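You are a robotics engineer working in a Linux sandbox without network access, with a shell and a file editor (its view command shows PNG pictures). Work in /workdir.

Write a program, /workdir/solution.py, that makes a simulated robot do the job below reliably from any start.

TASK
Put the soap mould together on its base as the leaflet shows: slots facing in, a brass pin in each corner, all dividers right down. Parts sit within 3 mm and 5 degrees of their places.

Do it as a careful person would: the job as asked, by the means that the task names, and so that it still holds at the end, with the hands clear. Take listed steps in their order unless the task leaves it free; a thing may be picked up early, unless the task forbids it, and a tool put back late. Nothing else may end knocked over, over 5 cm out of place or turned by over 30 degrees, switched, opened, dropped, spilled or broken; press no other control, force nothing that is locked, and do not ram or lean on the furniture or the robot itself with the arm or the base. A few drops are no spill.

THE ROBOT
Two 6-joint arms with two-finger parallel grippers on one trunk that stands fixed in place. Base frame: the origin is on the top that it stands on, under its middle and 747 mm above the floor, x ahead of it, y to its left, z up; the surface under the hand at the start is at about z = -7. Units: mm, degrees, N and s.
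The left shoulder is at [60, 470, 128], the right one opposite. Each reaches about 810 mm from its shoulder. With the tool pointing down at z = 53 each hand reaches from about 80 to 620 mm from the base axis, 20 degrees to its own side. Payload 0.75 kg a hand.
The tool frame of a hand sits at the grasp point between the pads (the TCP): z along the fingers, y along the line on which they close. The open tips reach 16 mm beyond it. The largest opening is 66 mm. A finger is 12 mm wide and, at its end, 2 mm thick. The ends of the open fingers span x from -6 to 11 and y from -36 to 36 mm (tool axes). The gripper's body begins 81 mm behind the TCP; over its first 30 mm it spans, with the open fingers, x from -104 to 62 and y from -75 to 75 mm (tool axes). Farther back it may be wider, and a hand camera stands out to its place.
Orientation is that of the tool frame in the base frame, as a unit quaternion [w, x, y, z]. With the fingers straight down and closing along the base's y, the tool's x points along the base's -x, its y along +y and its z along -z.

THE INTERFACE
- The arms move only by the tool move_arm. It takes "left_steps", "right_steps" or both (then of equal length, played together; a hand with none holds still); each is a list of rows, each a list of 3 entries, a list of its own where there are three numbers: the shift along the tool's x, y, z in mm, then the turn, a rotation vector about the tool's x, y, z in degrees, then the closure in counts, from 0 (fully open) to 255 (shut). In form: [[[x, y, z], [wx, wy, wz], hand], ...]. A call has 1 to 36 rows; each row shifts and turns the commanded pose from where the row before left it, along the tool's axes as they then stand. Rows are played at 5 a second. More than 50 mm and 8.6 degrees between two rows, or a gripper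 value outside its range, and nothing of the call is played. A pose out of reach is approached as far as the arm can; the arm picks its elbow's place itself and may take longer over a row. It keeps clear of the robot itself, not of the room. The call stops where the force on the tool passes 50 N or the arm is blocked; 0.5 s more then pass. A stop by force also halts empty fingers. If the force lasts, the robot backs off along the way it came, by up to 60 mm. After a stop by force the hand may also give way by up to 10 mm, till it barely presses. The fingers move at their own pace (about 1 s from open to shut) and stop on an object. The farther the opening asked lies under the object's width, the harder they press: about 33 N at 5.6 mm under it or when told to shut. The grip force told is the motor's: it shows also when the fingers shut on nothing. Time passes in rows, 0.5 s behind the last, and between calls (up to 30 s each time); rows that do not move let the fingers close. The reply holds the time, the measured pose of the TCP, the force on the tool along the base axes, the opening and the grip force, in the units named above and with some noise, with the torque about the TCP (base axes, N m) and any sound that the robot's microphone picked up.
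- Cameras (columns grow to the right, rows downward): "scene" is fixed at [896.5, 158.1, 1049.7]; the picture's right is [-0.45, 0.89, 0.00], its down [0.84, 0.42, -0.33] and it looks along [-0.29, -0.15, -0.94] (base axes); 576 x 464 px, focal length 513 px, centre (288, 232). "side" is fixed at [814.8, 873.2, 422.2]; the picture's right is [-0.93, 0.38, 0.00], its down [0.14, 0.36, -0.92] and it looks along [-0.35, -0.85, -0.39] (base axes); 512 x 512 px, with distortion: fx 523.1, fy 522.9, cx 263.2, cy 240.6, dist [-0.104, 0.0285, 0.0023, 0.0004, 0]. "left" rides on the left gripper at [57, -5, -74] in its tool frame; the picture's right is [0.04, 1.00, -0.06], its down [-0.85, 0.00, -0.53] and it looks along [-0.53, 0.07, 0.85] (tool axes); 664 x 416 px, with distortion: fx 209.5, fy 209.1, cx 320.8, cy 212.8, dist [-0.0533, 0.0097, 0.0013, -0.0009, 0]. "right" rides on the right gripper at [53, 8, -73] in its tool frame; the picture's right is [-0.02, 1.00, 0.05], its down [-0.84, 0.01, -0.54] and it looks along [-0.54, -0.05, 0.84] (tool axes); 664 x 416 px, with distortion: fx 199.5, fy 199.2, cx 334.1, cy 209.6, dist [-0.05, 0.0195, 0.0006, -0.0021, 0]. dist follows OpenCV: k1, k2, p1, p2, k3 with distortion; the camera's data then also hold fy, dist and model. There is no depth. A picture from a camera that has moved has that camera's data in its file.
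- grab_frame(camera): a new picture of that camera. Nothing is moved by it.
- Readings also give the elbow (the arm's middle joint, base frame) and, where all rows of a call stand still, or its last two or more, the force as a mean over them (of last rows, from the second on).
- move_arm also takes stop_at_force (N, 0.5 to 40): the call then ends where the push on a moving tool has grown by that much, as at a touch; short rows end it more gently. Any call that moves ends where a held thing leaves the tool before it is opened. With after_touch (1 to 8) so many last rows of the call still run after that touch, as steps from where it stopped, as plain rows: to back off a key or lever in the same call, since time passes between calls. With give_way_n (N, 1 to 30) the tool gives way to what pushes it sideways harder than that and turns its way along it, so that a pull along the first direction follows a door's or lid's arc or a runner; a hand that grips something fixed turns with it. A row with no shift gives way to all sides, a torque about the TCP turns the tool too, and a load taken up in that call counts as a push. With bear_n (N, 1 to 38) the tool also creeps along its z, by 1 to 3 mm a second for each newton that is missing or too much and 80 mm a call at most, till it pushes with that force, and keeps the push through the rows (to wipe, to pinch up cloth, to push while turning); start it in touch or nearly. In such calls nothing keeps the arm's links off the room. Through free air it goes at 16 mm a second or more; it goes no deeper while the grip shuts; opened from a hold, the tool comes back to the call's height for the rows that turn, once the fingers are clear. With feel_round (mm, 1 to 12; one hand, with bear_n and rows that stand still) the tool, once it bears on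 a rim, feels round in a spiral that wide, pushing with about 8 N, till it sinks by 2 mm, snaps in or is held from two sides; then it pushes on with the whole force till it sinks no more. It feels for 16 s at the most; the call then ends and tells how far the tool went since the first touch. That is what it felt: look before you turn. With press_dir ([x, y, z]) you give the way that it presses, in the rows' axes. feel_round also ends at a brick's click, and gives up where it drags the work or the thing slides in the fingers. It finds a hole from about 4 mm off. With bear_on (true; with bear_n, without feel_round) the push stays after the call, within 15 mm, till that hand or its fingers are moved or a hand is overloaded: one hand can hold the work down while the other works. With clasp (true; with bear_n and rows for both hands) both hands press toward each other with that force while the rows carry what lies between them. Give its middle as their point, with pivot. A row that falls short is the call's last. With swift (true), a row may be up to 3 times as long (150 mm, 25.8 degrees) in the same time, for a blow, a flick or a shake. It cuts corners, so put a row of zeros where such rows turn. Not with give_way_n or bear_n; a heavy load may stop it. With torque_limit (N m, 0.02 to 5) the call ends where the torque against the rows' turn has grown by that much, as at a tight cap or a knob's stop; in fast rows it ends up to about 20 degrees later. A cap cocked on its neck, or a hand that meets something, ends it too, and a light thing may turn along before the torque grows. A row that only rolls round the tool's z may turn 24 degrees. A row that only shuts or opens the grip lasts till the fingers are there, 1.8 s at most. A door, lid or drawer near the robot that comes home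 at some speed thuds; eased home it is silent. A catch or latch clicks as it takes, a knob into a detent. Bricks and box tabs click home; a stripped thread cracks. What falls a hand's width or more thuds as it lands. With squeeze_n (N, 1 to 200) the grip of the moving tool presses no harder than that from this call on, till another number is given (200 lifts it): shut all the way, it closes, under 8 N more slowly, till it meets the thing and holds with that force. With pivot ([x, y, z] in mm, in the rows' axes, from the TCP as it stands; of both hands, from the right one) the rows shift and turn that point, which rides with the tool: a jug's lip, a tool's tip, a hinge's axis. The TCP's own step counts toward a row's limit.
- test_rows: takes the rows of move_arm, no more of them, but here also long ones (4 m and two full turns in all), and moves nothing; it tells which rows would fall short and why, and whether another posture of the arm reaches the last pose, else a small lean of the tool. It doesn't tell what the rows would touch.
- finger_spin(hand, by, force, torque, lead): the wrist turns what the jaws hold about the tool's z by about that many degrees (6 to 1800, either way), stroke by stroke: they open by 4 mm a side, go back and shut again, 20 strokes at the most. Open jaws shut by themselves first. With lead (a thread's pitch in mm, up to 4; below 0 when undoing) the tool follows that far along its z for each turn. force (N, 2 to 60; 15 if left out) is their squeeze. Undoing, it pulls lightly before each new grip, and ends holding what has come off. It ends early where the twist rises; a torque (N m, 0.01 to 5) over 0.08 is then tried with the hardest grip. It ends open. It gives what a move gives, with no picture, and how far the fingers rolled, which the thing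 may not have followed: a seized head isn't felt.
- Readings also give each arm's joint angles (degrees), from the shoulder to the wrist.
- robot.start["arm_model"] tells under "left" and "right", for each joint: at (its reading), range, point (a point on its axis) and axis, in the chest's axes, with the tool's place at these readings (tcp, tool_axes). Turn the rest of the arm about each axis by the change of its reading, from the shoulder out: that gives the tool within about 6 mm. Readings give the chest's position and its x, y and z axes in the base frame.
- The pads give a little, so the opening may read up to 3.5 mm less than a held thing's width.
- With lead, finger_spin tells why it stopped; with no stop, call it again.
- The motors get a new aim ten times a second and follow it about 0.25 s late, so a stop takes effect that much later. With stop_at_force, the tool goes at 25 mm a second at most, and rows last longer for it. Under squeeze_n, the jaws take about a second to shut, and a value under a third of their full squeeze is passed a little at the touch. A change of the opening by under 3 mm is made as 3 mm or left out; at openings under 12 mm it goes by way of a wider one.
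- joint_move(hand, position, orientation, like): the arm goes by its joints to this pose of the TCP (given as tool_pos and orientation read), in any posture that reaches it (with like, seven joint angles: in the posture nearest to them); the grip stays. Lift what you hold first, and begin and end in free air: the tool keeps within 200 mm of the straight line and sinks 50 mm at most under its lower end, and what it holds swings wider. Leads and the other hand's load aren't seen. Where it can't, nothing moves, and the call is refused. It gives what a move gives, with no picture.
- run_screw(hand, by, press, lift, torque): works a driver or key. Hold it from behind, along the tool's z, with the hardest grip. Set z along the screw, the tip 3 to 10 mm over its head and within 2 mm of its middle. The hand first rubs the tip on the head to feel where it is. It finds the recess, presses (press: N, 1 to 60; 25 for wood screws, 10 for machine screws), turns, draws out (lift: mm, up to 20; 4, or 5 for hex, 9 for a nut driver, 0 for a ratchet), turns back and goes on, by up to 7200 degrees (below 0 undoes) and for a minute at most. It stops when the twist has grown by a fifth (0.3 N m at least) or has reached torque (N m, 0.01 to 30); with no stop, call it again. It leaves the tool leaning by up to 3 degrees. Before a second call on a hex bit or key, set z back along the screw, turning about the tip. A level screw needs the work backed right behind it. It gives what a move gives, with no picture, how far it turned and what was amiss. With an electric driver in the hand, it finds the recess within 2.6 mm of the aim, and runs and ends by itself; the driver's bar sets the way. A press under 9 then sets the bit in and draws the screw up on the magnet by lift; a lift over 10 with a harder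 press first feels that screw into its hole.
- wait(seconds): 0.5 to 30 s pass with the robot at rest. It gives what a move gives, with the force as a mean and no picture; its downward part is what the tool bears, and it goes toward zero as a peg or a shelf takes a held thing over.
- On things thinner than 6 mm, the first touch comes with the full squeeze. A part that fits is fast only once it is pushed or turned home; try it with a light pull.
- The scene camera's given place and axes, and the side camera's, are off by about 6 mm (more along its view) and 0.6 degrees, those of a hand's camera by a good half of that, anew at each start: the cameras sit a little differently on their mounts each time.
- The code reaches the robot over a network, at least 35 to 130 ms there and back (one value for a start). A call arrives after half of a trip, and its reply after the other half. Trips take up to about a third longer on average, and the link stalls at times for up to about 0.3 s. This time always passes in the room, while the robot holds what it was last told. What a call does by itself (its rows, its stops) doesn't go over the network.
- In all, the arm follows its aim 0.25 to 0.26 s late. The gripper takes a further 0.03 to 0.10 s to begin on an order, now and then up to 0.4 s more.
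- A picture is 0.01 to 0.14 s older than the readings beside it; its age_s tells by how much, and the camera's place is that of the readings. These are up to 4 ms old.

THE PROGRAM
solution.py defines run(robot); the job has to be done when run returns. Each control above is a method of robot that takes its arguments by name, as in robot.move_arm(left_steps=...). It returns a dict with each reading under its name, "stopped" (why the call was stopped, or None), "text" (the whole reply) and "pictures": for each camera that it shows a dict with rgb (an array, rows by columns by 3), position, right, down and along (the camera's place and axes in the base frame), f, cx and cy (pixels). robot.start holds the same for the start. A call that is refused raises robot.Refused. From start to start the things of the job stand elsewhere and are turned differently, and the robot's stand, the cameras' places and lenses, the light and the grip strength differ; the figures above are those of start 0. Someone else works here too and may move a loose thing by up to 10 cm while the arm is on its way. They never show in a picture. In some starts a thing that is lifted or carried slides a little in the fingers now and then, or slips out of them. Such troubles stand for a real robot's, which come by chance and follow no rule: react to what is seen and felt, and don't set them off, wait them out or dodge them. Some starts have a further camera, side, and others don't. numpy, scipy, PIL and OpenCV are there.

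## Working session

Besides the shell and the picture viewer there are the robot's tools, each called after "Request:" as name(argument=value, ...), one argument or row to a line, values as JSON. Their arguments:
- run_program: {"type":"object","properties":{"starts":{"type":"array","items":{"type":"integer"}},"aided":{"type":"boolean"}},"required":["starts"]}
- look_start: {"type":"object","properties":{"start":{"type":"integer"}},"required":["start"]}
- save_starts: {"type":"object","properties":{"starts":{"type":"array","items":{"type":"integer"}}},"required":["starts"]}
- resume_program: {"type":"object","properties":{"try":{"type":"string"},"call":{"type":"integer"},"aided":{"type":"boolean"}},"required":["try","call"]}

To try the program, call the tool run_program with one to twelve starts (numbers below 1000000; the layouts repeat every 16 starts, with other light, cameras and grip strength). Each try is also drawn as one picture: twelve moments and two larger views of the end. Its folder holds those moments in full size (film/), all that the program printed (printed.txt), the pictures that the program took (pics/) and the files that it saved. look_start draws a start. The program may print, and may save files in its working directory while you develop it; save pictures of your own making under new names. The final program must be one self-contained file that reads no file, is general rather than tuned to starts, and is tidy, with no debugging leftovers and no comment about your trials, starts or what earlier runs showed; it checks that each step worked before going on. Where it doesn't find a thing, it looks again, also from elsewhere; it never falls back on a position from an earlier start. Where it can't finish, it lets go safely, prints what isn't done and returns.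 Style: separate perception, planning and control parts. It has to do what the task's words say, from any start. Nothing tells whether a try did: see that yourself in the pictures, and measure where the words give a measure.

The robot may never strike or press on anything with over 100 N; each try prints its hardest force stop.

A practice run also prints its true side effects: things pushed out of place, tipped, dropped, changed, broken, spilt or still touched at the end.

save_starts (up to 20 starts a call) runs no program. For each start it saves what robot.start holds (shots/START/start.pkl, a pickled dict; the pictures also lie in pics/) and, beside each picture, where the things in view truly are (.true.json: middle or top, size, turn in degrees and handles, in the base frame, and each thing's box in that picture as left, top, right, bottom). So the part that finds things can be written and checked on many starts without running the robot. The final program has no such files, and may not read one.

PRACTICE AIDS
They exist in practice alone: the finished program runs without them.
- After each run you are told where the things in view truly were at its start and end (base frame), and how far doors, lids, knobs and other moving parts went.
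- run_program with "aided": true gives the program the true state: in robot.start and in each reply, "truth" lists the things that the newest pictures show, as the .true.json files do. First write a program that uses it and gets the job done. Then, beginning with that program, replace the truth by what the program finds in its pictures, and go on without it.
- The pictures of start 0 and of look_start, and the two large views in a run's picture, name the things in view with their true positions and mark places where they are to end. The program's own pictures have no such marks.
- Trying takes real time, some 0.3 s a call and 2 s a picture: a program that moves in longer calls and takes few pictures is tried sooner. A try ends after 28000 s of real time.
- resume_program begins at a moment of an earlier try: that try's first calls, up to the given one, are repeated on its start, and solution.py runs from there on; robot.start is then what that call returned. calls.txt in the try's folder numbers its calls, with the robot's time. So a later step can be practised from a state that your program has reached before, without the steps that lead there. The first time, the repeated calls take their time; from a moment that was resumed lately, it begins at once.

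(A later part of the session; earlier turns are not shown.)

```bash
cd /workdir; cat src/h_control.py
```

```text
# ======================================================================================================
# Control
# ======================================================================================================


class Arm:
    """One arm, steered joint by joint so that the joints' sag and friction can be made up for."""

    FRICTION = np.array([0.15, 0.51, 0.18, 0.14, 0.17, 0.2])
    ENDS = np.array([(-173, -101, 21, -174, 0, -174), (173, 69, 175, 174, 125, 174)])
    STIFFNESS = np.array([2.0, 2.6, 4.5, 1.0, 2.4, 1.0]) * 1000

    def __init__(self, robot, side):
        self.robot, self.side = robot, side
        self.outward = 1 if side == 'left' else -1
        self.linkage = Linkage(np.add(robot.start['chest position'], (60, 470 * self.outward, 0.2)))
        self.root = Node('correction by sight', np.eye(4))
        self.tool = Node('hand', np.eye(4), parent=self.root)
        self.offsets, self.opening = np.zeros(6), FULL_OPENING
        self.load = self.grasp = None
        self.read(robot.start)
        self.given_mount = self.mount = inverse(self.tool.pose) @ camera_pose(robot.start['pictures'][side])
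        self.drift, self.way = np.zeros(6), np.zeros(6)
        self.command = self.aim(self.reading, 0)
        self.long_moves = 0

    @property
    def joints(self):
        return self.reading + self.offsets

    def aim(self, reading, way):
        """The command under which the joints, turning this way, come to rest at a reading."""
        frames = self.linkage.frames(reading)
        upper, fore, hand = np.diff([frames[k][:3, 3] @ frames[0][:3, 0] for k in (0, 2, 3, 5)]) / 1000
        lever = np.cross(frames[5][:3, 3] - frames[3][:3, 3], -UP) / 1000
        sag = np.array([0, 3.8 * upper + 2.8 * fore + 0.3 * hand, 1.5 * fore + 0.9 * hand,
                        1.8 * lever @ frames[3][:3, 2], 0.65 * lever @ frames[4][:3, 1], 0])
        return reading + self.drift - sag + way * (self.FRICTION + 0.4 * np.abs(sag))

    def read(self, reply):
        rotation = Rotation.from_quat(np.roll(reply[f'{self.side}_orientation'], -1)).as_matrix()
        pose = frame(rotation, reply[f'{self.side}_tool_pos'])
        told = np.delete(reply[f'{self.side}_joint angles'], 2) * np.where([1, 0, 0, 1, 0, 1], -self.outward, 1)
        rough = self.linkage.tool(told)
        miss = np.r_[pose[:3, 3] - rough[:3, 3], to_twist(pose @ inverse(rough))[3:]]
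        system = np.vstack([self.linkage.jacobian(told), 1.5 * np.eye(6)])
        self.reading = told + np.linalg.lstsq(system, np.r_[miss, np.zeros(6)], rcond=None)[0]
        self.width = reply[f'{self.side}_width']
        self.tool.local, self.tool.shape = self.linkage.tool(self.joints), hand_shape(round(self.width))

    def calibrate(self, offsets, mount):
        self.offsets, self.mount = offsets, mount
        self.tool.local = self.linkage.tool(self.joints)

    def posture(self, poses):
        return self.linkage.joints(inverse(self.root.pose) @ poses)

    def leeway(self, joints):
        """How far the joint that is nearest to its end can still turn."""
        return np.minimum(joints - self.offsets - self.ENDS[0], self.ENDS[1] - joints + self.offsets).min(-1)

    def play(self, commands, **options):
        """Sends joint commands as rows of tool steps."""
        closure = round(255 * (1 - self.opening / FULL_OPENING))
        rows = []
        for start, end in itertools.pairwise([self.command, *commands]):
            for count in itertools.count(2):
                poses = self.linkage.tool(np.linspace(start, end, count))
                steps = to_twist(inverse(poses[:-1]) @ poses[1:])
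                if length(steps[:, :3]).max() < 49 and length(steps[:, 3:]).max() < 8.4:
                    break
            rows += [[step[:3], step[3:], closure] for step in steps.tolist()]
        self.command = commands[-1]
        for first in range(0, len(rows), 36):
            try:
                reply = self.robot.move_arm(**{f'{self.side}_steps': rows[first:first + 36]}, **options)
                self.read(reply)
                stopped = reply['stopped']
            except self.robot.Refused as refusal:
                stopped = refusal
            if stopped:
                self.command, self.long_moves = self.aim(self.reading, 0), 0
                raise Trouble(f'the {self.side} arm stopped: {stopped}')

    def follow(self, path, learning=0.35):
        """Runs along joint angles, one set a row, and learns from where the joints end up."""
        commands, driven, reached = [self.command], np.zeros(6, bool), self.reading
        for target in np.asarray(path) - self.offsets:
            going = np.abs(target - reached) > 0.02
            way = np.where(going, np.sign(target - reached), self.way)
            if len(commands) == 1 and (way != self.way).any():
                commands.append(np.where(way != self.way, self.aim(reached, 0.7 * way), self.command))
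            self.way, driven, reached = way, driven | going, np.where(going, target, reached)
            commands.append(np.where(going, self.aim(target, way), commands[-1]))
        self.play(commands[1:])
        self.drift = self.drift + learning * driven * (self.command - self.aim(self.reading, self.way))

    def travel(self, corners):
        """A long move through joint postures. The drift of the command is reckoned out afterwards."""
        path, self.root.pose = [], np.eye(4)
        for start, end in itertools.pairwise([self.joints, *corners]):
            step = to_twist(inverse(self.linkage.tool(start)) @ self.linkage.tool(end))
            rows = max(length(step[:3]) / 32, length(step[3:]) / 6.5, np.abs(end - start).max() / 7.5)
            path += list(np.linspace(start, end, int(rows + 1.95))[1:])
        if path:
            before = path[-2] if len(path) > 1 else self.joints
            self.follow(path[:-1] + [before + share * (path[-1] - before) for share in (0.6, 0.9, 1)], 0)
        if len(path) > 3:
            self.drift = np.zeros(6)
            surprise = self.command - self.aim(self.reading, self.way)
            self.long_moves = 1 if np.abs(surprise[[0, 1, 2, 4]]).max() > 0.9 else self.long_moves + 1
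            self.command = self.command - surprise / min(self.long_moves, 8)
            self.drift = 0.4 * (self.command - self.aim(self.reading, self.way))

    def slide(self, pose, pace=10.0, free=True):
        """A straight move of so many mm a row, ending gently."""
        step = to_twist(inverse(self.tool.pose) @ pose)
        rows = int(max(length(step[:3]), 3 * length(step[3:])) / pace) + 1
        shares = np.r_[np.arange(1, rows), rows - 0.25, rows] / rows
        path = self.posture(between(self.tool.pose, pose, shares))
        if np.abs(np.diff([self.joints, *path], axis=0)).max() > 25 or self.leeway(path[-1]) < 0:
            raise Trouble(f'the {self.side} arm cannot go straight there')
        self.follow(path, 0.35 * free)

    def rise(self, height):
        """Goes straight up, as far as the arm's reach allows."""
        poses = shift(z=np.arange(height, 0, -5)) @ self.tool.pose
        path = self.posture(poses)
        fine = (np.abs(path - self.joints).max(1) < 50) & (self.leeway(path) > 0.1)
        if fine.any():
            self.slide(poses[fine][0], 8, False)

    def haul(self, poses):
        """Pulls something heavy along a path, making up for the lag that it causes."""
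        drift, path = self.drift, self.posture(poses)
        self.follow(np.vstack([np.linspace(a, b, 4)[1:] for a, b in itertools.pairwise([self.joints, *path])]), 0.7)
        if 3 < self.miss(poses[-1]) < 30:
            self.follow(path[[-1, -1]], 0)
        self.drift = drift
        self.relax()

    def miss(self, pose):
        step = to_twist(inverse(self.tool.pose) @ pose)
        return max(length(step[:3]), 2 * length(step[3:]))

    def settle(self, pose, tolerance=0.9):
        """Goes to a pose in free air and corrects until it is there."""
        for _ in range(4):
            if self.miss(pose) < tolerance:
                break
            self.slide(pose)

    def press(self, forces):
        """Bears on what the tool touches with one force after the other, a row each. The last one stays."""
        torques = np.degrees(np.asarray(forces, float) @ self.linkage.jacobian(self.joints)[:3])
        self.play([self.aim(self.reading, np.clip(8 * twist, -1, 1)) + twist for twist in torques / self.STIFFNESS])

    def relax(self):
        self.way = np.zeros(6)
        self.play([self.aim(self.reading, 0)])

    def grip(self, opening, squeeze=200):
        rows = 2 + int(abs(opening - self.width) / 13)
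        self.opening = opening
        self.play([self.command] * rows, squeeze_n=squeeze)

    def holds(self, width):
        return max(width - 3.5, 0.3 * width) < self.width < width + 3

    def take(self, part, grasp):
        """Shuts the fingers on a part, which centres it between the pads."""
        self.grip(0)
        if not self.holds(grasp.widths):
            self.grip(opening_for(max(grasp.widths, self.width), 8))
            raise Trouble(f'the {part.kind} is not between the fingers')
        part.ride_on(self.tool)
        part.local = from_twist(to_twist(part.local @ grasp.poses) * (1, 0, 1, 0, 1, 0)) @ inverse(grasp.poses)
        self.load, self.grasp = part, grasp

    def check_load(self):
        if not self.holds(self.grasp.widths):
            raise Trouble(f'the {self.load.kind} has slipped out')

    def let_go(self, slack=8):
        if self.load is not None and self.load.parent is self.tool:
            self.load.ride_on(None)
        self.load = self.grasp = None
        self.grip(opening_for(self.width + 1, slack))
```

```bash
cd /workdir; cat src/h_control2.py
```

```text
# Half the length of what has to fit between two guides, and how far the part is slid to and fro to get it in.
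CLOSE_FIT = {SHORT_WALL: (65.6, 2.1), LONG_DIVIDER: (116.2, 0.5), CROSS_DIVIDER: (69.4, 0.8)}
OUTWARD = {LONG_WALL: 1.6, SHORT_WALL: 1.6}
FEELING = np.array([(0, 0), (0, 0), (0, 1.4), (0, -1.4), (0, 0), (1.4, 0), (-1.4, 0), (1.6, 1.6),
                    (0, 0), (-1.6, -1.6), (-1.6, 1.6), (1.6, -1.6)])
ROCKING = np.array([(0, 0), (0, -1), (1, 0), (0, 1), (-1, 0), (0, -1), (0, 1), (0, 0)])


def rocking_push(force, axes):
    """Forces that bear down while they sway to all sides, and end in a light push."""
    forces = np.c_[ROCKING * (1.5 + force / 5), [-force] * (len(ROCKING) - 1) + [-3]]
    return np.repeat(forces, 2, 0) @ axes[:3, :3].T


class Insertion:
    """Takes one held part into its seat: lined up by sight, and lowered by feel."""

    def __init__(self, arm, seat, watch):
        self.arm, self.seat, self.watch = arm, seat, watch
        self.part, self.height = arm.load, ENTRY[seat.kind] * seat.world.scale
        self.bias, self.lead, self.held = np.zeros(2), np.zeros(2), self.part.local
        self.arrival = self.tool(shift(0, -8 * (seat.kind == SHORT_WALL), self.height + 14))

    @property
    def level(self):
        return self.seat.relative(self.part)[2, 3]

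    def goal(self, offset):
        """The part's pose at an offset from its seat. Near the mouth it goes by the guides."""
        middle = self.seat.mating_pose() if offset[2, 3] > self.height - 15 else self.seat.pose
        return middle @ shift(y=-OUTWARD.get(self.seat.kind, 0) * np.clip(offset[2, 3] / 3, 0.3, 1)) @ offset

    def tool(self, offset):
        return self.goal(offset) @ inverse(self.part.local)

    def stray(self, offset):
        """Where the two ends of the part's foot are, seen from where they should be."""
        feet = self.seat.ends * (1, 0, 0)
        return apply(inverse(self.goal(offset)) @ self.part.pose, feet) - feet

    def is_at(self, offset, tolerance):
        return length(self.stray(offset) * (1, 1, 0.35)).max() < tolerance

    def look(self, arrived=False):
        self.arm.check_load()
        self.watch(in_seat(self.part) if self.level < self.height / 3 else in_grip(self.arm, 1.3), arrived)

    def line_up(self, offset):
        self.bias = np.zeros(2)
        for _ in range(4):
            if length(to_twist(inverse(self.held) @ self.part.local)[3:]) > 12:
                raise Trouble(f'the {self.part.kind} has turned in the fingers')
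            for _ in range(4):
                if not self.is_at(offset, 0.8):
                    self.arm.slide(self.tool(offset), 6)
            self.look()
            if self.is_at(offset, 1.2):
                return
        if not self.is_at(offset, 4):
            raise Trouble(f'the {self.part.kind} cannot be lined up')

    def step(self, offset, pace=2.5):
        """A short move that may end in touch, aimed off by how the last ones strayed."""
        self.arm.slide(self.tool(shift(*self.bias) @ offset), pace, False)
        self.bias = 0.7 * self.bias - 0.55 * self.stray(offset).mean(0)[:2].clip(-2, 2)

    def lower(self, aside, bottom, patience):
        """Goes down in short steps; tells whether the part kept up to within so many mm."""
        for level in np.linspace(self.level, bottom, max(0, int((self.level - bottom) / 6)) + 2)[1:]:
            self.step(shift(*aside, level), 4)
            if self.level > level + patience:
                return False
        return True

    def enter(self, aside, end):
        """One try at getting the part into its seat, a close fit with one end first; tells whether it is in."""
        x, y = aside + self.lead
        if self.seat.kind in CLOSE_FIT:
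            half, sway = CLOSE_FIT[self.seat.kind]
            tilt = turn('y', end * np.degrees(3.2 / half))
            back, x = x / 2 - sway * end, x / 2 + sway * end
            self.line_up(shift(back, y, self.height + 7) @ tilt)
            self.step(shift(back, y, self.height) @ tilt)
            for _ in range(2):
                if not self.is_at(shift(x, y, self.height) @ tilt, 1.0):
                    self.step(shift(x, y, self.height) @ tilt)
        else:
            self.line_up(shift(x, y, self.height + 4))
        self.step(shift(x, y, self.height - 4))
        self.lead = (self.lead - 0.6 * self.stray(shift(*aside, self.level)).mean(0)[:2]).clip(-2, 2)
        depth = max(self.height - 13, -2)
        if not self.lower(aside / 2, depth, 5) and depth > 0:
            return False
        self.look()
        beside, above, _ = self.seat.misfit(self.part)
        return beside < 7 and above < max(depth + 6.5, 12)

    def astray(self):
        """How far the worse end of a divider is to one side of its slot."""
        return max(self.stray(shift(z=self.level))[:, 1], key=abs) * (self.seat.kind in DIVIDERS)

    def ease(self, count):
        """Draws a caught part up a little. A divider is also swept across, for an end beside its slot to find it."""
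        side = -np.sign(self.astray()) if count % 2 or abs(self.astray()) > 2 else (-1) ** (count // 2)
        sweep = side * (2 + count) * (self.seat.kind in DIVIDERS)
        self.arm.slide(self.tool(shift(0, sweep, self.level + 7 + count)), 3, False)
        self.bias = np.zeros(2)
        self.step(shift(z=self.level))
        self.look()

    def work_down(self):
        """Lowers an entered part, easing it wherever it catches; tells whether it got near the bottom."""
        near = 9 if self.seat.kind in WALLS else 6
        for count, aside in enumerate(FEELING[:7] * (self.seat.kind not in DIVIDERS)):
            if count:
                self.ease(count)
            if self.level > max(self.height - 3, near):
                return False
            if self.lower(aside, -3, 4.5 + count) or (self.level < near and abs(self.astray()) < 1.6 + count / 4):
                return True
        return False

    def scrape(self):
        """Slides a wall that stands on the rim or on the liner across into its groove."""
        for force in (3, 4, 5):
            above, inward = self.seat.misfit(self.part).above, self.seat.relative(self.part)[1, 3]
            if above > 2.2:
                push = self.seat.pose[:3, :3] @ (0, force if above - inward > ENTRY[LONG_WALL] else -force, -2)
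                self.arm.press(np.outer([0.5, 0.8, 1, 1, 1, 0.4], push))
                self.look()

    def press_home(self):
        """Presses harder and harder; tells whether the part went down."""
        for force in (4, 9, 16):
            self.arm.press(rocking_push(force, self.seat.pose))
            self.look()
            if self.seat.misfit(self.part).above < 1 + force / 16:
                return True
            if self.seat.kind in WALLS:
                self.scrape()
        return self.seat.misfit(self.part).above < (2.5 if self.seat.kind in WALLS else 7)

    def run(self):
        self.look(True)
        for end in (1, -1, 1, -1):
            aside = FEELING[self.seat.tries % len(FEELING)]
            self.seat.tries += 1
            if self.enter(aside, end) and self.work_down() and self.press_home():
                return
            self.arm.rise(max(self.height + 8 - self.level, 3))
            self.look()
        raise Trouble(f'the {self.part.kind} does not go in')
```

```bash
cd /workdir; cat src/i_skills.py src/j_job.py
```

```text
class Hands:
    """What the two arms can do together."""

    def __init__(self, world, arms, eyes):
        self.world, self.arms, self.eyes = world, arms, eyes

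    def other(self, arm):
        return self.arms[1 - self.arms.index(arm)]

    def terrain(self):
        return surroundings(self.world, *[arm.load for arm in self.arms])

    def route(self, arm, goal, terrain=None):
        other = self.other(arm)
        return route(arm, goal, terrain or self.terrain(), loaded_balls(other, other.joints))

    def go(self, arm, goal, terrain=None):
        arm.travel(self.route(arm, goal, terrain)[0])
        if arm.load is not None:
            arm.check_load()

    def park(self, arm, terrain=None):
        goal = arm.linkage.tool(raised(arm, arm.linkage.joints(parked(arm)), self.world.table + 110))
        if arm.miss(goal) > 40:
            self.go(arm, goal, terrain)

    def neighbours(self, part):
        near = [body for body in self.world.of_kind(*SLABS) if length(body.centre - part.centre) < 150]
        return [body for body in self.world.stands + near if body is not part]

    def pick(self, arm, part, grasp):
        def look(spread, arrived=False):
            seen, _ = self.eyes.watch([arm], self.neighbours(part), at_rest(part, spread), arrived=arrived)
            part.confirm(seen, 0.3 if arrived else 0.2)

        def over(height):
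            tool = part.pose @ grasp.poses
            return move(height * unit(UP - tool[2, 1] * tool[:3, 1])) @ tool

        self.park(self.other(arm))
        arm.opening = opening_for(grasp.widths, 30)
        self.go(arm, shift(z=35) @ over(0))
        look(2.5, True)
        part.failed_picks.append(over(0))
        arm.opening = opening_for(grasp.widths, SLACK[part.kind])
        arm.settle(over(18 if part.kind == PIN else 26))
        look(1)
        arm.settle(over(15 if part.kind == PIN else 24))
        tips = apply(over(0), fingertip_shape(round(arm.opening)).corners)
        grounded = surroundings(self.world, part).headroom(tips, 0) < 2
        arm.slide(over(-1.2 * grounded), 6, False)
        if arm.miss(over(0)) > 1.5 and not grounded:
            arm.slide(over(0), 6, False)
        if arm.miss(over(0)) > 6:
            raise Trouble(f'something is in the way of the {part.kind}')
        arm.take(part, grasp)
        arm.rise(60)
        arm.check_load()
        part.failed_picks.pop()
        self.eyes.watch([arm], [part], in_grip(arm))

    def hand_over(self, giver, taker, meeting, grasp):
        part = giver.load

        def look(arrived=False):
            giver.check_load()
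            part.confirm(self.eyes.watch([giver, taker], [part], in_grip(giver, 1.5), arrived=arrived)[0], 0.15)

        self.park(taker)
        self.go(giver, meeting @ inverse(part.local))
        taker.opening = opening_for(grasp.widths, 22)
        self.go(taker, part.pose @ backed_off(grasp.poses))
        look(True)
        taker.settle(part.pose @ backed_off(grasp.poses, 28), 1.5)
        look()
        taker.settle(part.pose @ grasp.poses, 1.2)
        giver.check_load()
        held = inverse(part.local)
        taker.take(part, grasp)
        giver.let_go(18)
        giver.slide(giver.tool.pose @ inverse(held) @ backed_off(held), 12)
        self.park(giver)
        self.eyes.watch([taker], [part], in_grip(taker))

    def post_watcher(self, worker, seat, bearing=0):
        """Brings the free hand to where it sees the work; gives the hands that can look."""
        watcher, terrain = self.other(worker), self.terrain()
        watcher.opening = FULL_OPENING
        for tool in lookouts(watcher, worker, seat, terrain, bearing)[:12]:
            corners, room = self.route(watcher, tool, terrain)
            if room > 20:
                watcher.travel(corners)
                return [worker, watcher]
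        return [worker]

    def watch_mould(self, arms, seat, subject, arrived=False):
        mould = [body for body in self.world.mould if body is not subject.node]
        others = [in_place(guide) for guide in seat.guides] + [on_table(self.world.base, 0.6, 0.2)]
        seen, anchored = self.eyes.watch(arms, mould, subject, others, arrived)
        self.world.base.confirm(anchored, 0.4 if arrived else 0.3)
        subject.node.confirm(seen, 0.15)

    def insert(self, arm, seat):
        """Takes a held part right down into its seat while the other hand watches, and lets go."""
        part, onlookers = arm.load, []
        insertion = Insertion(arm, seat, partial(self.watch_mould, onlookers, seat))
        self.park(self.other(arm))
        self.go(arm, insertion.arrival)
        if seat.kind == PIN and seat.tries:
            self.watch_mould(self.post_watcher(arm, seat, 90), seat, in_grip(arm, WRENCHED), True)
        onlookers += self.post_watcher(arm, seat)
        insertion.run()
        arm.let_go()
        arm.rise(40)
        self.watch_mould(onlookers, seat, in_seat(part))
        if seat.occupant is part:
            part.ride_on(self.world.base)
        self.park(self.other(arm))

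    def push_down(self, arm, seat, touch):
        """Presses a seated part home with the shut fingers."""
        part = seat.occupant
        self.park(self.other(arm))
        arm.opening = 0
        self.go(arm, shift(z=25) @ part.pose @ touch)
        self.watch_mould([arm], seat, in_seat(part), True)
        arm.settle(shift(z=7) @ part.pose @ touch)
        arm.slide(shift(z=-3 - seat.misfit(part).above) @ part.pose @ touch, 2.5, False)
        arm.press(np.outer([4, 8, 12, 15, 15, 15, 8, 2], -UP))
        part.pose = shift(z=min(0, (arm.tool.pose - part.pose @ touch)[2, 3])) @ part.pose
        arm.rise(40)

    def put_down(self, arm, pose):
        part = arm.load
        self.go(arm, shift(z=30) @ pose @ inverse(part.local))
        self.eyes.watch([arm], self.world.stands, in_grip(arm), arrived=True)
        arm.settle(shift(z=6) @ pose @ inverse(part.local))
        arm.slide(shift(z=-2) @ pose @ inverse(part.local), 2, False)
        arm.relax()
        arm.let_go(14)
        part.pose = shift(z=pose[2, 3] - part.pose[2, 3]) @ part.pose
        arm.rise(45)
        part.confirm(self.eyes.watch([arm], self.world.stands, on_table(part, 1.5, 1, 0.5))[0], 0.35)

    def drag_base(self, arm, grasp, poses):
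        base = self.world.base
        steps = inverse(base.pose) @ poses

        def look(shift_spread, turn_spread):
            base.confirm(self.eyes.watch([arm], self.world.stands, on_table(base, shift_spread, turn_spread))[0], 0.27)

        self.park(self.other(arm))
        arm.opening = 22 * self.world.scale
        self.go(arm, shift(z=30) @ base.pose @ grasp)
        look(3, 1)
        arm.settle(shift(z=11) @ base.pose @ grasp)
        arm.slide(shift(z=-2) @ base.pose @ grasp, 4, False)
        arm.grip(0)
        if arm.holds(10 * self.world.scale):
            held = inverse(base.pose) @ arm.tool.pose
            arm.haul(base.pose @ steps @ held)
            base.pose = base.pose @ steps[-1]
            base.pose = move((arm.tool.pose - base.pose @ held)[:3, 3] * (1, 1, 0)) @ base.pose
        arm.let_go(10)
        arm.rise(70)
        look(7, 4)

# ======================================================================================================
# The job
# ======================================================================================================

MOST_SETBACKS = 9


class Job:
    def __init__(self, robot):
        self.world = World()
        self.arms = [Arm(robot, side) for side in ('left', 'right')]
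        self.eyes = Eyes(robot, self.world, self.arms)
        self.hands = Hands(self.world, self.arms, self.eyes)
        self.transfers = {}
        self.focus = np.zeros(3)
        self.base_home, self.ready, self.inspected = None, False, False

    def unknown_terrain(self):
        """The obstacles while a part may stand anywhere."""
        loads = [arm.load for arm in self.arms]
        return Terrain(self.world.table + 75, [body for body in self.world.bodies if body not in loads])

    def overviews(self):
        """Pictures of the whole table, one after the other: from the fixed camera, then from the raised hands."""
        yield self.eyes.scene()
        yield self.eyes.scene()
        for arm in self.arms:
            home = arm.joints
            high = raised(arm, home, self.world.table + 320)
            arm.travel([high])
            views = []
            for tool in overlooks(arm):
                arm.travel([arm.linkage.joints(tool)])
                views.append(self.eyes.of(arm))
            arm.travel([high, home])
            yield from views

    def calibration_views(self):
        views, terrain = [], self.unknown_terrain()
        for arm in self.arms:
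            board = min(self.world.of_kind(WALL_BOARD, PIN_BOARD), key=lambda b: length(b.centre - arm.linkage.shoulder))
            for target, count in ((board, 4), (self.world.base, 5)):
                for tool in calibration_poses(arm, target.centre, terrain, count):
                    arm.opening = (FULL_OPENING, FULL_OPENING, 20)[len(views) % 3]
                    self.hands.go(arm, tool, terrain)
                    views.append(self.eyes.of(arm))
            self.hands.park(arm, terrain)
        return views

    def survey(self):
        """Finds the things on the table, and calibrates the arms and the cameras by them."""
        for arm in self.arms:
            arm.travel([arm.linkage.joints(parked(arm))])
        for _ in range(3):
            self.eyes.forget()
            if not any(map(self.eyes.find_stands, self.overviews())):
                continue
            before = self.eyes.clarity(self.eyes.scene())
            views, scene = self.calibration_views(), self.eyes.scene()
            unmoved = np.allclose(self.eyes.clarity(scene), before, rtol=0.2, atol=0.02)
            if unmoved and Calibration(self.world, self.arms, [scene], views).run():
                self.eyes.find_leaflet(scene)
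                self.eyes.find_missing([scene] + views)
                self.transfers = {kind: Transfers(kind, self.world, self.arms) for kind in SEATS}
                self.base_home, self.focus = self.world.base.pose, self.world.pin_stock
                return
        raise Trouble('the base, the boards and the leaflet cannot be made out')

    def look_around(self, target, count=3):
        arm = min(self.arms, key=lambda arm: (arm.load is not None, length(arm.linkage.shoulder - target)))
        terrain, views = self.unknown_terrain(), []
        self.hands.park(self.hands.other(arm), terrain)
        arm.opening = FULL_OPENING
        for tool in search_poses(arm, target, terrain, count):
            self.hands.go(arm, tool, terrain)
            views.append(self.eyes.of(arm))
            self.eyes.register(views[-1])
        return views

    def withdraw(self):
        for arm in sorted(self.arms, key=lambda arm: -length(arm.tool.pose[:3, 3] - self.focus)):
            self.hands.park(arm, self.unknown_terrain())

    def take_stock(self):
        """Looks at where the work was, and then at other places for as long as a part is missing."""
        world = self.world
        self.withdraw()
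        views = [self.eyes.scene()]
        if world.base in self.eyes.follow_stands(views[0]):
            self.base_home, self.ready = world.base.pose, False
        self.eyes.find_leaflet(views[0])
        for target in (self.focus, world.pin_stock, *(body.centre for body in world.stands)):
            views += self.look_around(np.r_[target[:2], world.table + 20])
            self.eyes.review(views)
            if not any(map(world.missing, SEATS)):
                break

    def inspect(self, seats):
        """Measures how the parts in these seats sit."""
        parts = [seat.occupant for seat in seats]
        views = self.look_around(np.mean([part.centre for part in parts], 0), 4)
        for part in parts:
            self.eyes.inspect(views, part, in_seat(part))

    def make_ready(self):
        """Draws the base to where its seats are in reach, unless a pin has to be taken out of the way first."""
        world = self.world
        mover = BaseMover(world, self.arms, self.transfers.values(), self.base_home)
        plan = early_pick(world, self.transfers[PIN], world.base.pose if mover.good_enough() else mover.target)
        if plan:
            self.pick(plan)
            return
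        self.focus = world.base.centre
        for _ in range(5):
            drag = None if mover.good_enough() else mover.next_drag()
            if drag is None:
                break
            self.hands.drag_base(*drag)
        self.ready = True

    def fetch(self, kind):
        if not self.world.loose(kind):
            raise Trouble(f'no {kind} is seen')
        self.pick(next_pick(self.world, self.transfers, kind))

    def pick(self, plan):
        self.focus = plan.part.centre
        if not np.isfinite(plan.cost):
            self.world.bodies.remove(plan.part)
            raise Trouble(f'no {plan.part.kind} can be reached')
        plan.part.pose = plan.part.pose @ plan.turn
        self.hands.pick(plan.arm, plan.part, plan.grasp)

    def put_away(self, arm):
        spot = free_spot(arm, self.world, self.transfers[arm.load.kind])
        if spot is None:
            raise Trouble(f'there is no room for the {arm.load.kind}')
        self.focus = spot[:3, 3]
        arm.load.moves += 1
        self.hands.put_down(arm, spot)

    def deliver(self, arm):
        """Takes the part in a hand one step further: into a seat, or to the other hand."""
        part = arm.load
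        step = self.transfers[part.kind].next_move(arm, self.world.free_seats(part.kind))
        if isinstance(step, Seating):
            part.pose, self.focus = part.pose @ inverse(step.turn), step.seat.pose[:3, 3]
            self.hands.insert(arm, step.seat)
        elif isinstance(step, Handover):
            self.hands.hand_over(*step)
        else:
            self.put_away(arm)
            if part.moves > 2:
                raise Trouble(f'the {part.kind} cannot be brought to its place')

    def repair(self, seat):
        """Has a closer look at a part that seems not to sit right, and presses it home if need be."""
        seat.repairs += 1
        self.inspect([seat])
        push = seat.faulty and pushing_place(seat, self.arms)
        if push:
            self.hands.push_down(*push)
            self.inspect([seat])

    def recover(self):
        for arm in self.arms:
            if arm.load is not None:
                self.focus = arm.load.centre
                if not arm.holds(arm.grasp.widths):
                    self.world.bodies.remove(arm.load)
                    arm.let_go()
            arm.rise(40)
        self.take_stock()

    def advance(self):
        """Does the next thing that the mould needs; tells whether there was one."""
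        kind = next(filter(self.world.free_seats, SEATS), None)
        holder = next((arm for arm in self.arms if arm.load), None)
        faulty = next((seat for seat in self.world.seats if seat.faulty and seat.repairs < 2), None)
        if holder and holder.load.kind == kind:
            self.deliver(holder)
        elif holder:
            self.put_away(holder)
        elif faulty:
            self.repair(faulty)
        elif kind and not self.ready:
            self.make_ready()
        elif kind:
            self.fetch(kind)
        elif not self.inspected:
            self.inspected = True
            self.inspect(self.world.seats)
        else:
            return False
        return True

    def assemble(self):
        """Goes on until the mould is complete, or until one part has given too much trouble."""
        unsure, setbacks = any(map(self.world.missing, SEATS)), Counter()
        for _ in range(150):
            try:
                if unsure:
                    self.recover()
                elif not self.advance():
                    return
                unsure = False
            except Trouble:
                unsure = True
                setbacks[len(self.world.mould)] += 1
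                if max(setbacks.values()) > MOST_SETBACKS:
                    raise

    def wind_up(self):
        """Lays down what is still held and takes the hands clear."""
        for arm, _ in itertools.product(self.arms, range(2)):
            with suppress(Trouble):
                if arm.load is not None:
                    self.put_away(arm)
        with suppress(Trouble):
            self.withdraw()

    def undone(self):
        if not self.transfers:
            return ['the whole mould']
        return [f'a {seat.kind} ' + ('may not sit right' if seat.occupant else 'is not in its place')
                for seat in self.world.seats if seat.faulty or not seat.occupant]


def run(robot):
    job = Job(robot)
    try:
        job.survey()
        job.assemble()
    except Trouble as trouble:
        print(f'Giving up: {trouble}.')
    job.wind_up()
    print('Not done: ' + '; '.join(job.undone()) if job.undone() else 'The mould is assembled.')
```

```bash
cd /workdir; cat src/f_world.py src/f_world2.py
```

```text
# ======================================================================================================
# Perception: what is where
# ======================================================================================================


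class Trouble(Exception):
    """Something is not as it was expected to be."""


class Body(Node):
    """A thing on the table, with what has happened to it so far."""

    def __init__(self, kind, pose, shape):
        super().__init__(kind, pose, shape)
        self.failed_picks, self.alarms, self.moves = [], 0, 0

    def confirm(self, evidence, needed):
        """Raises the alarm where the thing is hardly seen. Each alarm that proves false lowers the bar."""
        if evidence < needed * 0.6 ** self.alarms:
            self.alarms += 1
            raise Trouble(f'the {self.kind} is not seen where it should be')


Misfit = namedtuple('Misfit', 'beside above turned')
TOLERANCE = Misfit(3.0, 3.0, 5.0)
USUAL_TABLE = -6.0


class Seat:
    """The place of one part on the base."""

    def __init__(self, world, kind, place):
        self.world, self.kind, self.place = world, kind, place
        self.tries = self.repairs = 0

    @property
    def local(self):
        return move(np.multiply(self.place[:3], self.world.scale)) @ turn('z', self.place[3])

    @property
    def pose(self):
        return self.world.base.pose @ self.local

    @property
    def ends(self):
        """Two points at the far ends of the part, in its frame."""
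        half = SLABS[self.kind][0] if self.kind in SLABS else 0
        return np.array([(-half, 0, 20), (half, 0, 20 if half else PIN_TOP)]) * self.world.scale

    def relative(self, body):
        """A part's pose in the seat's frame, leaving out the turns that make no difference."""
        pose = inverse(self.pose) @ body.pose
        period = 360 if self.kind in WALLS else 180 if self.kind in DIVIDERS else 0.01
        return pose @ turn('z', wrap(heading(pose), period) - heading(pose))

    def misfit(self, body):
        """How far a part's worse end is beside and above its place, and how far the part is turned."""
        pose = self.relative(body)
        offsets = apply(pose, self.ends) - self.ends
        return Misfit(length(offsets[:, :2]).max(), offsets[:, 2].max(), length(to_twist(pose)[3:]))

    @property
    def occupant(self):
        """The part that has entered this seat, whether it is right down or not."""
        for body in self.world.of_kind(self.kind):
            beside, above, turned = self.misfit(body)
            if body.parent in (None, self.world.base) and beside < 6 and above < ENTRY[self.kind] - 3 and turned < 10:
                return body
        return None

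    @property
    def faulty(self):
        """Whether the part in this seat is not right in its place."""
        return self.occupant is not None and np.greater(self.misfit(self.occupant), TOLERANCE).any()

    @property
    def guides(self):
        return [seat for seat in self.world.seats if seat.kind == GUIDE[self.kind] and seat.occupant]

    def mating_pose(self):
        """The seat's pose, shifted along with the parts that guide into it."""
        guides = self.guides
        if not guides:
            return self.pose
        ends = self.ends * (1, 1, 0) + ENTRY[self.kind] * self.world.scale * UP
        moved = []
        for end in apply(self.pose, ends):
            guide = min(guides, key=lambda seat: length(seat.pose[:3, 3] - end))
            moved.append(apply(inverse(self.pose) @ guide.occupant.pose @ inverse(guide.pose), end))
        x, y, _ = moved[1] - moved[0]
        return self.pose @ shift(*np.mean(moved, 0)[:2]) @ turn('z', np.degrees(np.arctan2(y, x)))


class World:
    """All that is known about the things on the table."""

    def __init__(self):
        self.table, self.scale, self.shapes = USUAL_TABLE, 1.0, make_shapes(1.0)
        self.bodies = []
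        self.seats = [Seat(self, kind, place) for kind, places in SEATS.items() for place in places]

    def add(self, kind, pose):
        self.bodies.append(Body(kind, pose, self.shapes[kind]))
        return self.bodies[-1]

    def of_kind(self, *kinds):
        return [body for body in self.bodies if body.kind in kinds]

    @property
    def base(self):
        return self.of_kind(BASE)[0]

    @property
    def stands(self):
        return self.of_kind(BASE, WALL_BOARD, PIN_BOARD)

    @property
    def pin_stock(self):
        return apply(self.of_kind(PIN_BOARD)[0].pose, (70, 0, 0))

    @property
    def mould(self):
        return [self.base] + [part for seat in self.seats if (part := seat.occupant)]

    def free_seats(self, kind):
        return [seat for seat in self.seats if seat.kind == kind and not seat.occupant]

    def missing(self, kind):
        return len(SEATS[kind]) - len(self.of_kind(kind))

    def loose(self, *kinds):
        mould = self.mould
        return [body for body in self.of_kind(*kinds) if body not in mould]

    def resize(self, scale):
        self.scale, self.shapes = scale, make_shapes(scale)
        for body in self.bodies:
            body.shape = self.shapes[body.kind]

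ARM_SPREAD = np.array([1.8, 1.8, 1.8, 0.4, 0.4, 0.4])
GRIP_SPREAD = np.array([1.5, 0.4, 1.5, 1.0, 2.5, 0.7])
WRENCHED = np.array([1.0, 1.5, 1.0, 6.0, 0.5, 8.0])
PLAY = np.array([0.6, 0.4, 0.15, 0.7, 0.08, 0.2])
SLIP_SPREAD = np.array([4.0, 0.4, 4.0, 1.0, 5.0, 0.7])
SLIPS = np.outer([0, 10, -10, 20, -20, 32, -32, 45, -45, 60, -60, 78, -78], [0, 0, 0, 0, 1, 0])
SHOVES = np.array([(x, y, 0, 0, 0, 0) for x in range(-80, 81, 40) for y in range(-80, 81, 40)])


def on_table(body, shift_spread, turn_spread, tilt_spread=0.01):
    """The freedom of a thing that rests on something level."""
    rise_spread = 0.01 + 0.4 * tilt_spread
    return Freedom(body, (shift_spread, shift_spread, rise_spread, tilt_spread, tilt_spread, turn_spread),
                   move(body.centre))


def at_rest(part, spread):
    return leaning(part, spread) or on_table(part, spread, spread * (2 if part.kind == PIN else 0.7), spread / 2)


def in_grip(arm, factor=1.0):
    return Freedom(arm.load, GRIP_SPREAD * factor, arm.tool.pose @ move(PAD))


def in_place(seat):
    """The play that a part has about its seat."""
    part = seat.occupant
    freedom = Freedom(part, PLAY, part.pose)
    twist = to_twist(seat.relative(part))
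    freedom.restart(part.local @ inverse(seat.relative(part)))
    freedom.set(twist.clip(-2 * PLAY, 2 * PLAY))
    return freedom


def in_seat(part):
    """The freedom of a part deep in its seat. Of a pin only the head shows, but its hole keeps it upright."""
    if part.kind != PIN:
        return Freedom(part, (1, 0.7, 1.5, 1, 1.5, 0.7))
    head = move(apply(part.pose, part.shape.high * UP * HEAD_MIDDLE / PIN_TOP))
    part.pose = head @ align(part.pose[:3, 2], UP) @ inverse(head) @ part.pose
    return Freedom(part, (1, 1, 1.5, 0.1, 0.1, 0.1), head)


class Eyes:
    """Takes pictures and brings the world's model into line with them."""

    def __init__(self, robot, world, arms):
        self.robot, self.world, self.arms = robot, world, arms
        self.overhead = Node('camera', camera_pose(robot.start['pictures']['scene']))

    def forget(self):
        """Drops all that has been made out so far."""
        self.world.table, self.world.bodies = USUAL_TABLE, []
        self.overhead.pose = camera_pose(self.robot.start['pictures']['scene'])
        for arm in self.arms:
            arm.calibrate(np.zeros(6), arm.given_mount)

    def picture(self, camera):
        return self.robot.grab_frame(camera=camera)['pictures'][camera]

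    def scene(self):
        return View(self.picture('scene'), self.overhead)

    def of(self, arm):
        return HandView(self.picture(arm.side), arm)

    def outlines(self, views, wanted):
        return [Outline(view, self.world.bodies + [arm.tool for arm in self.arms if arm is not view.arm], wanted, 3)
                for view in views]

    def watch(self, arms, anchors, subject, others=(), arrived=False):
        """Places the hands by the anchors and fits the freedoms; gives the evidence for subject and anchors."""
        def fit():
            for widths in ((2.5, 1.8), (1.2, 0.9, 0.7)):
                drawn = self.outlines(views, anchors + [body])
                refine(drawn, [subject, *roots, *others], widths)
            return drawn

        body, views = subject.node, [self.of(arm) for arm in arms]
        roots = [Freedom(arm.root, ARM_SPREAD * (1 if arrived else 0.4), arm.tool.pose) for arm in arms]
        if arrived:
            for outline, root in zip(self.outlines(views, anchors), roots):
                search([outline], root, 16)
                refine([outline], [root], (2, 1.5))
        search(self.outlines(views, [body]), subject, 20)
        outlines = fit()
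        may_slip = body.parent in [arm.tool for arm in self.arms] and (body.kind != PIN or len(arms) > 1)
        if may_slip and evidence(outlines, body) < 0.42:
            slip = Freedom(body, SLIP_SPREAD, body.parent.pose @ move(PAD))
            relocate(lambda: self.outlines(views, [body]), slip, SLIPS)
            subject.restart(body.local)
            outlines = fit()
        anchored = [o.support()[np.isin(o.owner, [o.bodies.index(body) for body in anchors])] for o in outlines]
        return evidence(outlines, body), np.concatenate(anchored + [[0]]).mean()

    def register(self, view):
        """Places one picture's camera by the known things in it."""
        camera = Freedom(view.camera, ARM_SPREAD)
        refine([Outline(view, self.world.bodies, self.world.stands + self.world.of_kind(*SLABS))], [camera],
               (3, 2, 1.5, 1))

    def find_leaflet(self, view):
        merit, pose = leaflet_pose(Scan(view, [arm.tool for arm in self.arms if arm is not view.arm]), self.world.table)
        if merit > 0.6:
            self.world.bodies = [body for body in self.world.bodies if body.kind != LEAFLET]
            self.world.add(LEAFLET, pose)

    def find_stands(self, view):
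        """Looks for the leaflet, the base and the boards in one picture; tells whether all are known now."""
        world = self.world
        if not world.of_kind(LEAFLET):
            self.find_leaflet(view)
        if not world.of_kind(BASE):
            world.resize(rough_scale([view], world.table))
        for kind in (BASE, WALL_BOARD, PIN_BOARD):
            if not world.of_kind(kind):
                find(kind, 1, [view], world)
        return all(map(world.of_kind, THICKNESS))

    def clarity(self, scene):
        """How well a picture bears out the base and each of the boards."""
        return np.array([evidence(self.outlines([scene], [stand]), stand) for stand in self.world.stands])

    def follow_stands(self, scene):
        """Finds the base and the boards anew; gives those that have been moved."""
        moved = []
        for stand in self.world.stands:
            before, group = stand.centre, [body for body in self.world.bodies if body.follows(stand)]
            draw = partial(self.outlines, [scene], group)
            if evidence(draw(), stand) < 0.7:
                relocate(draw, on_table(stand, 18, 5), SHOVES)
            if length(stand.centre - before) > 5:
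                stand.alarms = 0
                moved.append(stand)
        return moved

    def inspect(self, views, part, freedom=None):
        """Fits a part to new pictures and gives the evidence for it, which is full if none is near enough to tell."""
        rest = [body for body in self.world.bodies if body is not part]
        close = [view for view in best_views(views, rest, part, 5) if length(view.eye - part.centre) < 450]
        return examine(views, rest, part, freedom) if close else 1.0

    def review(self, views):
        """Checks the known parts against new pictures, forgets those that are gone and looks for what is missing."""
        seated = self.world.mould[1:]
        unfastened = seated if all(part.kind in WALLS for part in seated) else []
        for part in self.world.of_kind(*SEATS):
            if part.parent is None:
                gone = self.inspect(views, part) < 0.3
            else:
                gone = part in unfastened and self.inspect(views, part, in_seat(part)) < 0.26
            if gone:
                self.world.bodies.remove(part)
        self.find_missing(views)
        for part in self.world.mould[1:]:
            part.ride_on(self.world.base)

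    def find_missing(self, views):
        for fallen, kind in [*itertools.product((False, True), SLABS), (False, PIN)]:
            if self.world.missing(kind):
                find(kind, self.world.missing(kind), views, self.world, fallen)
```

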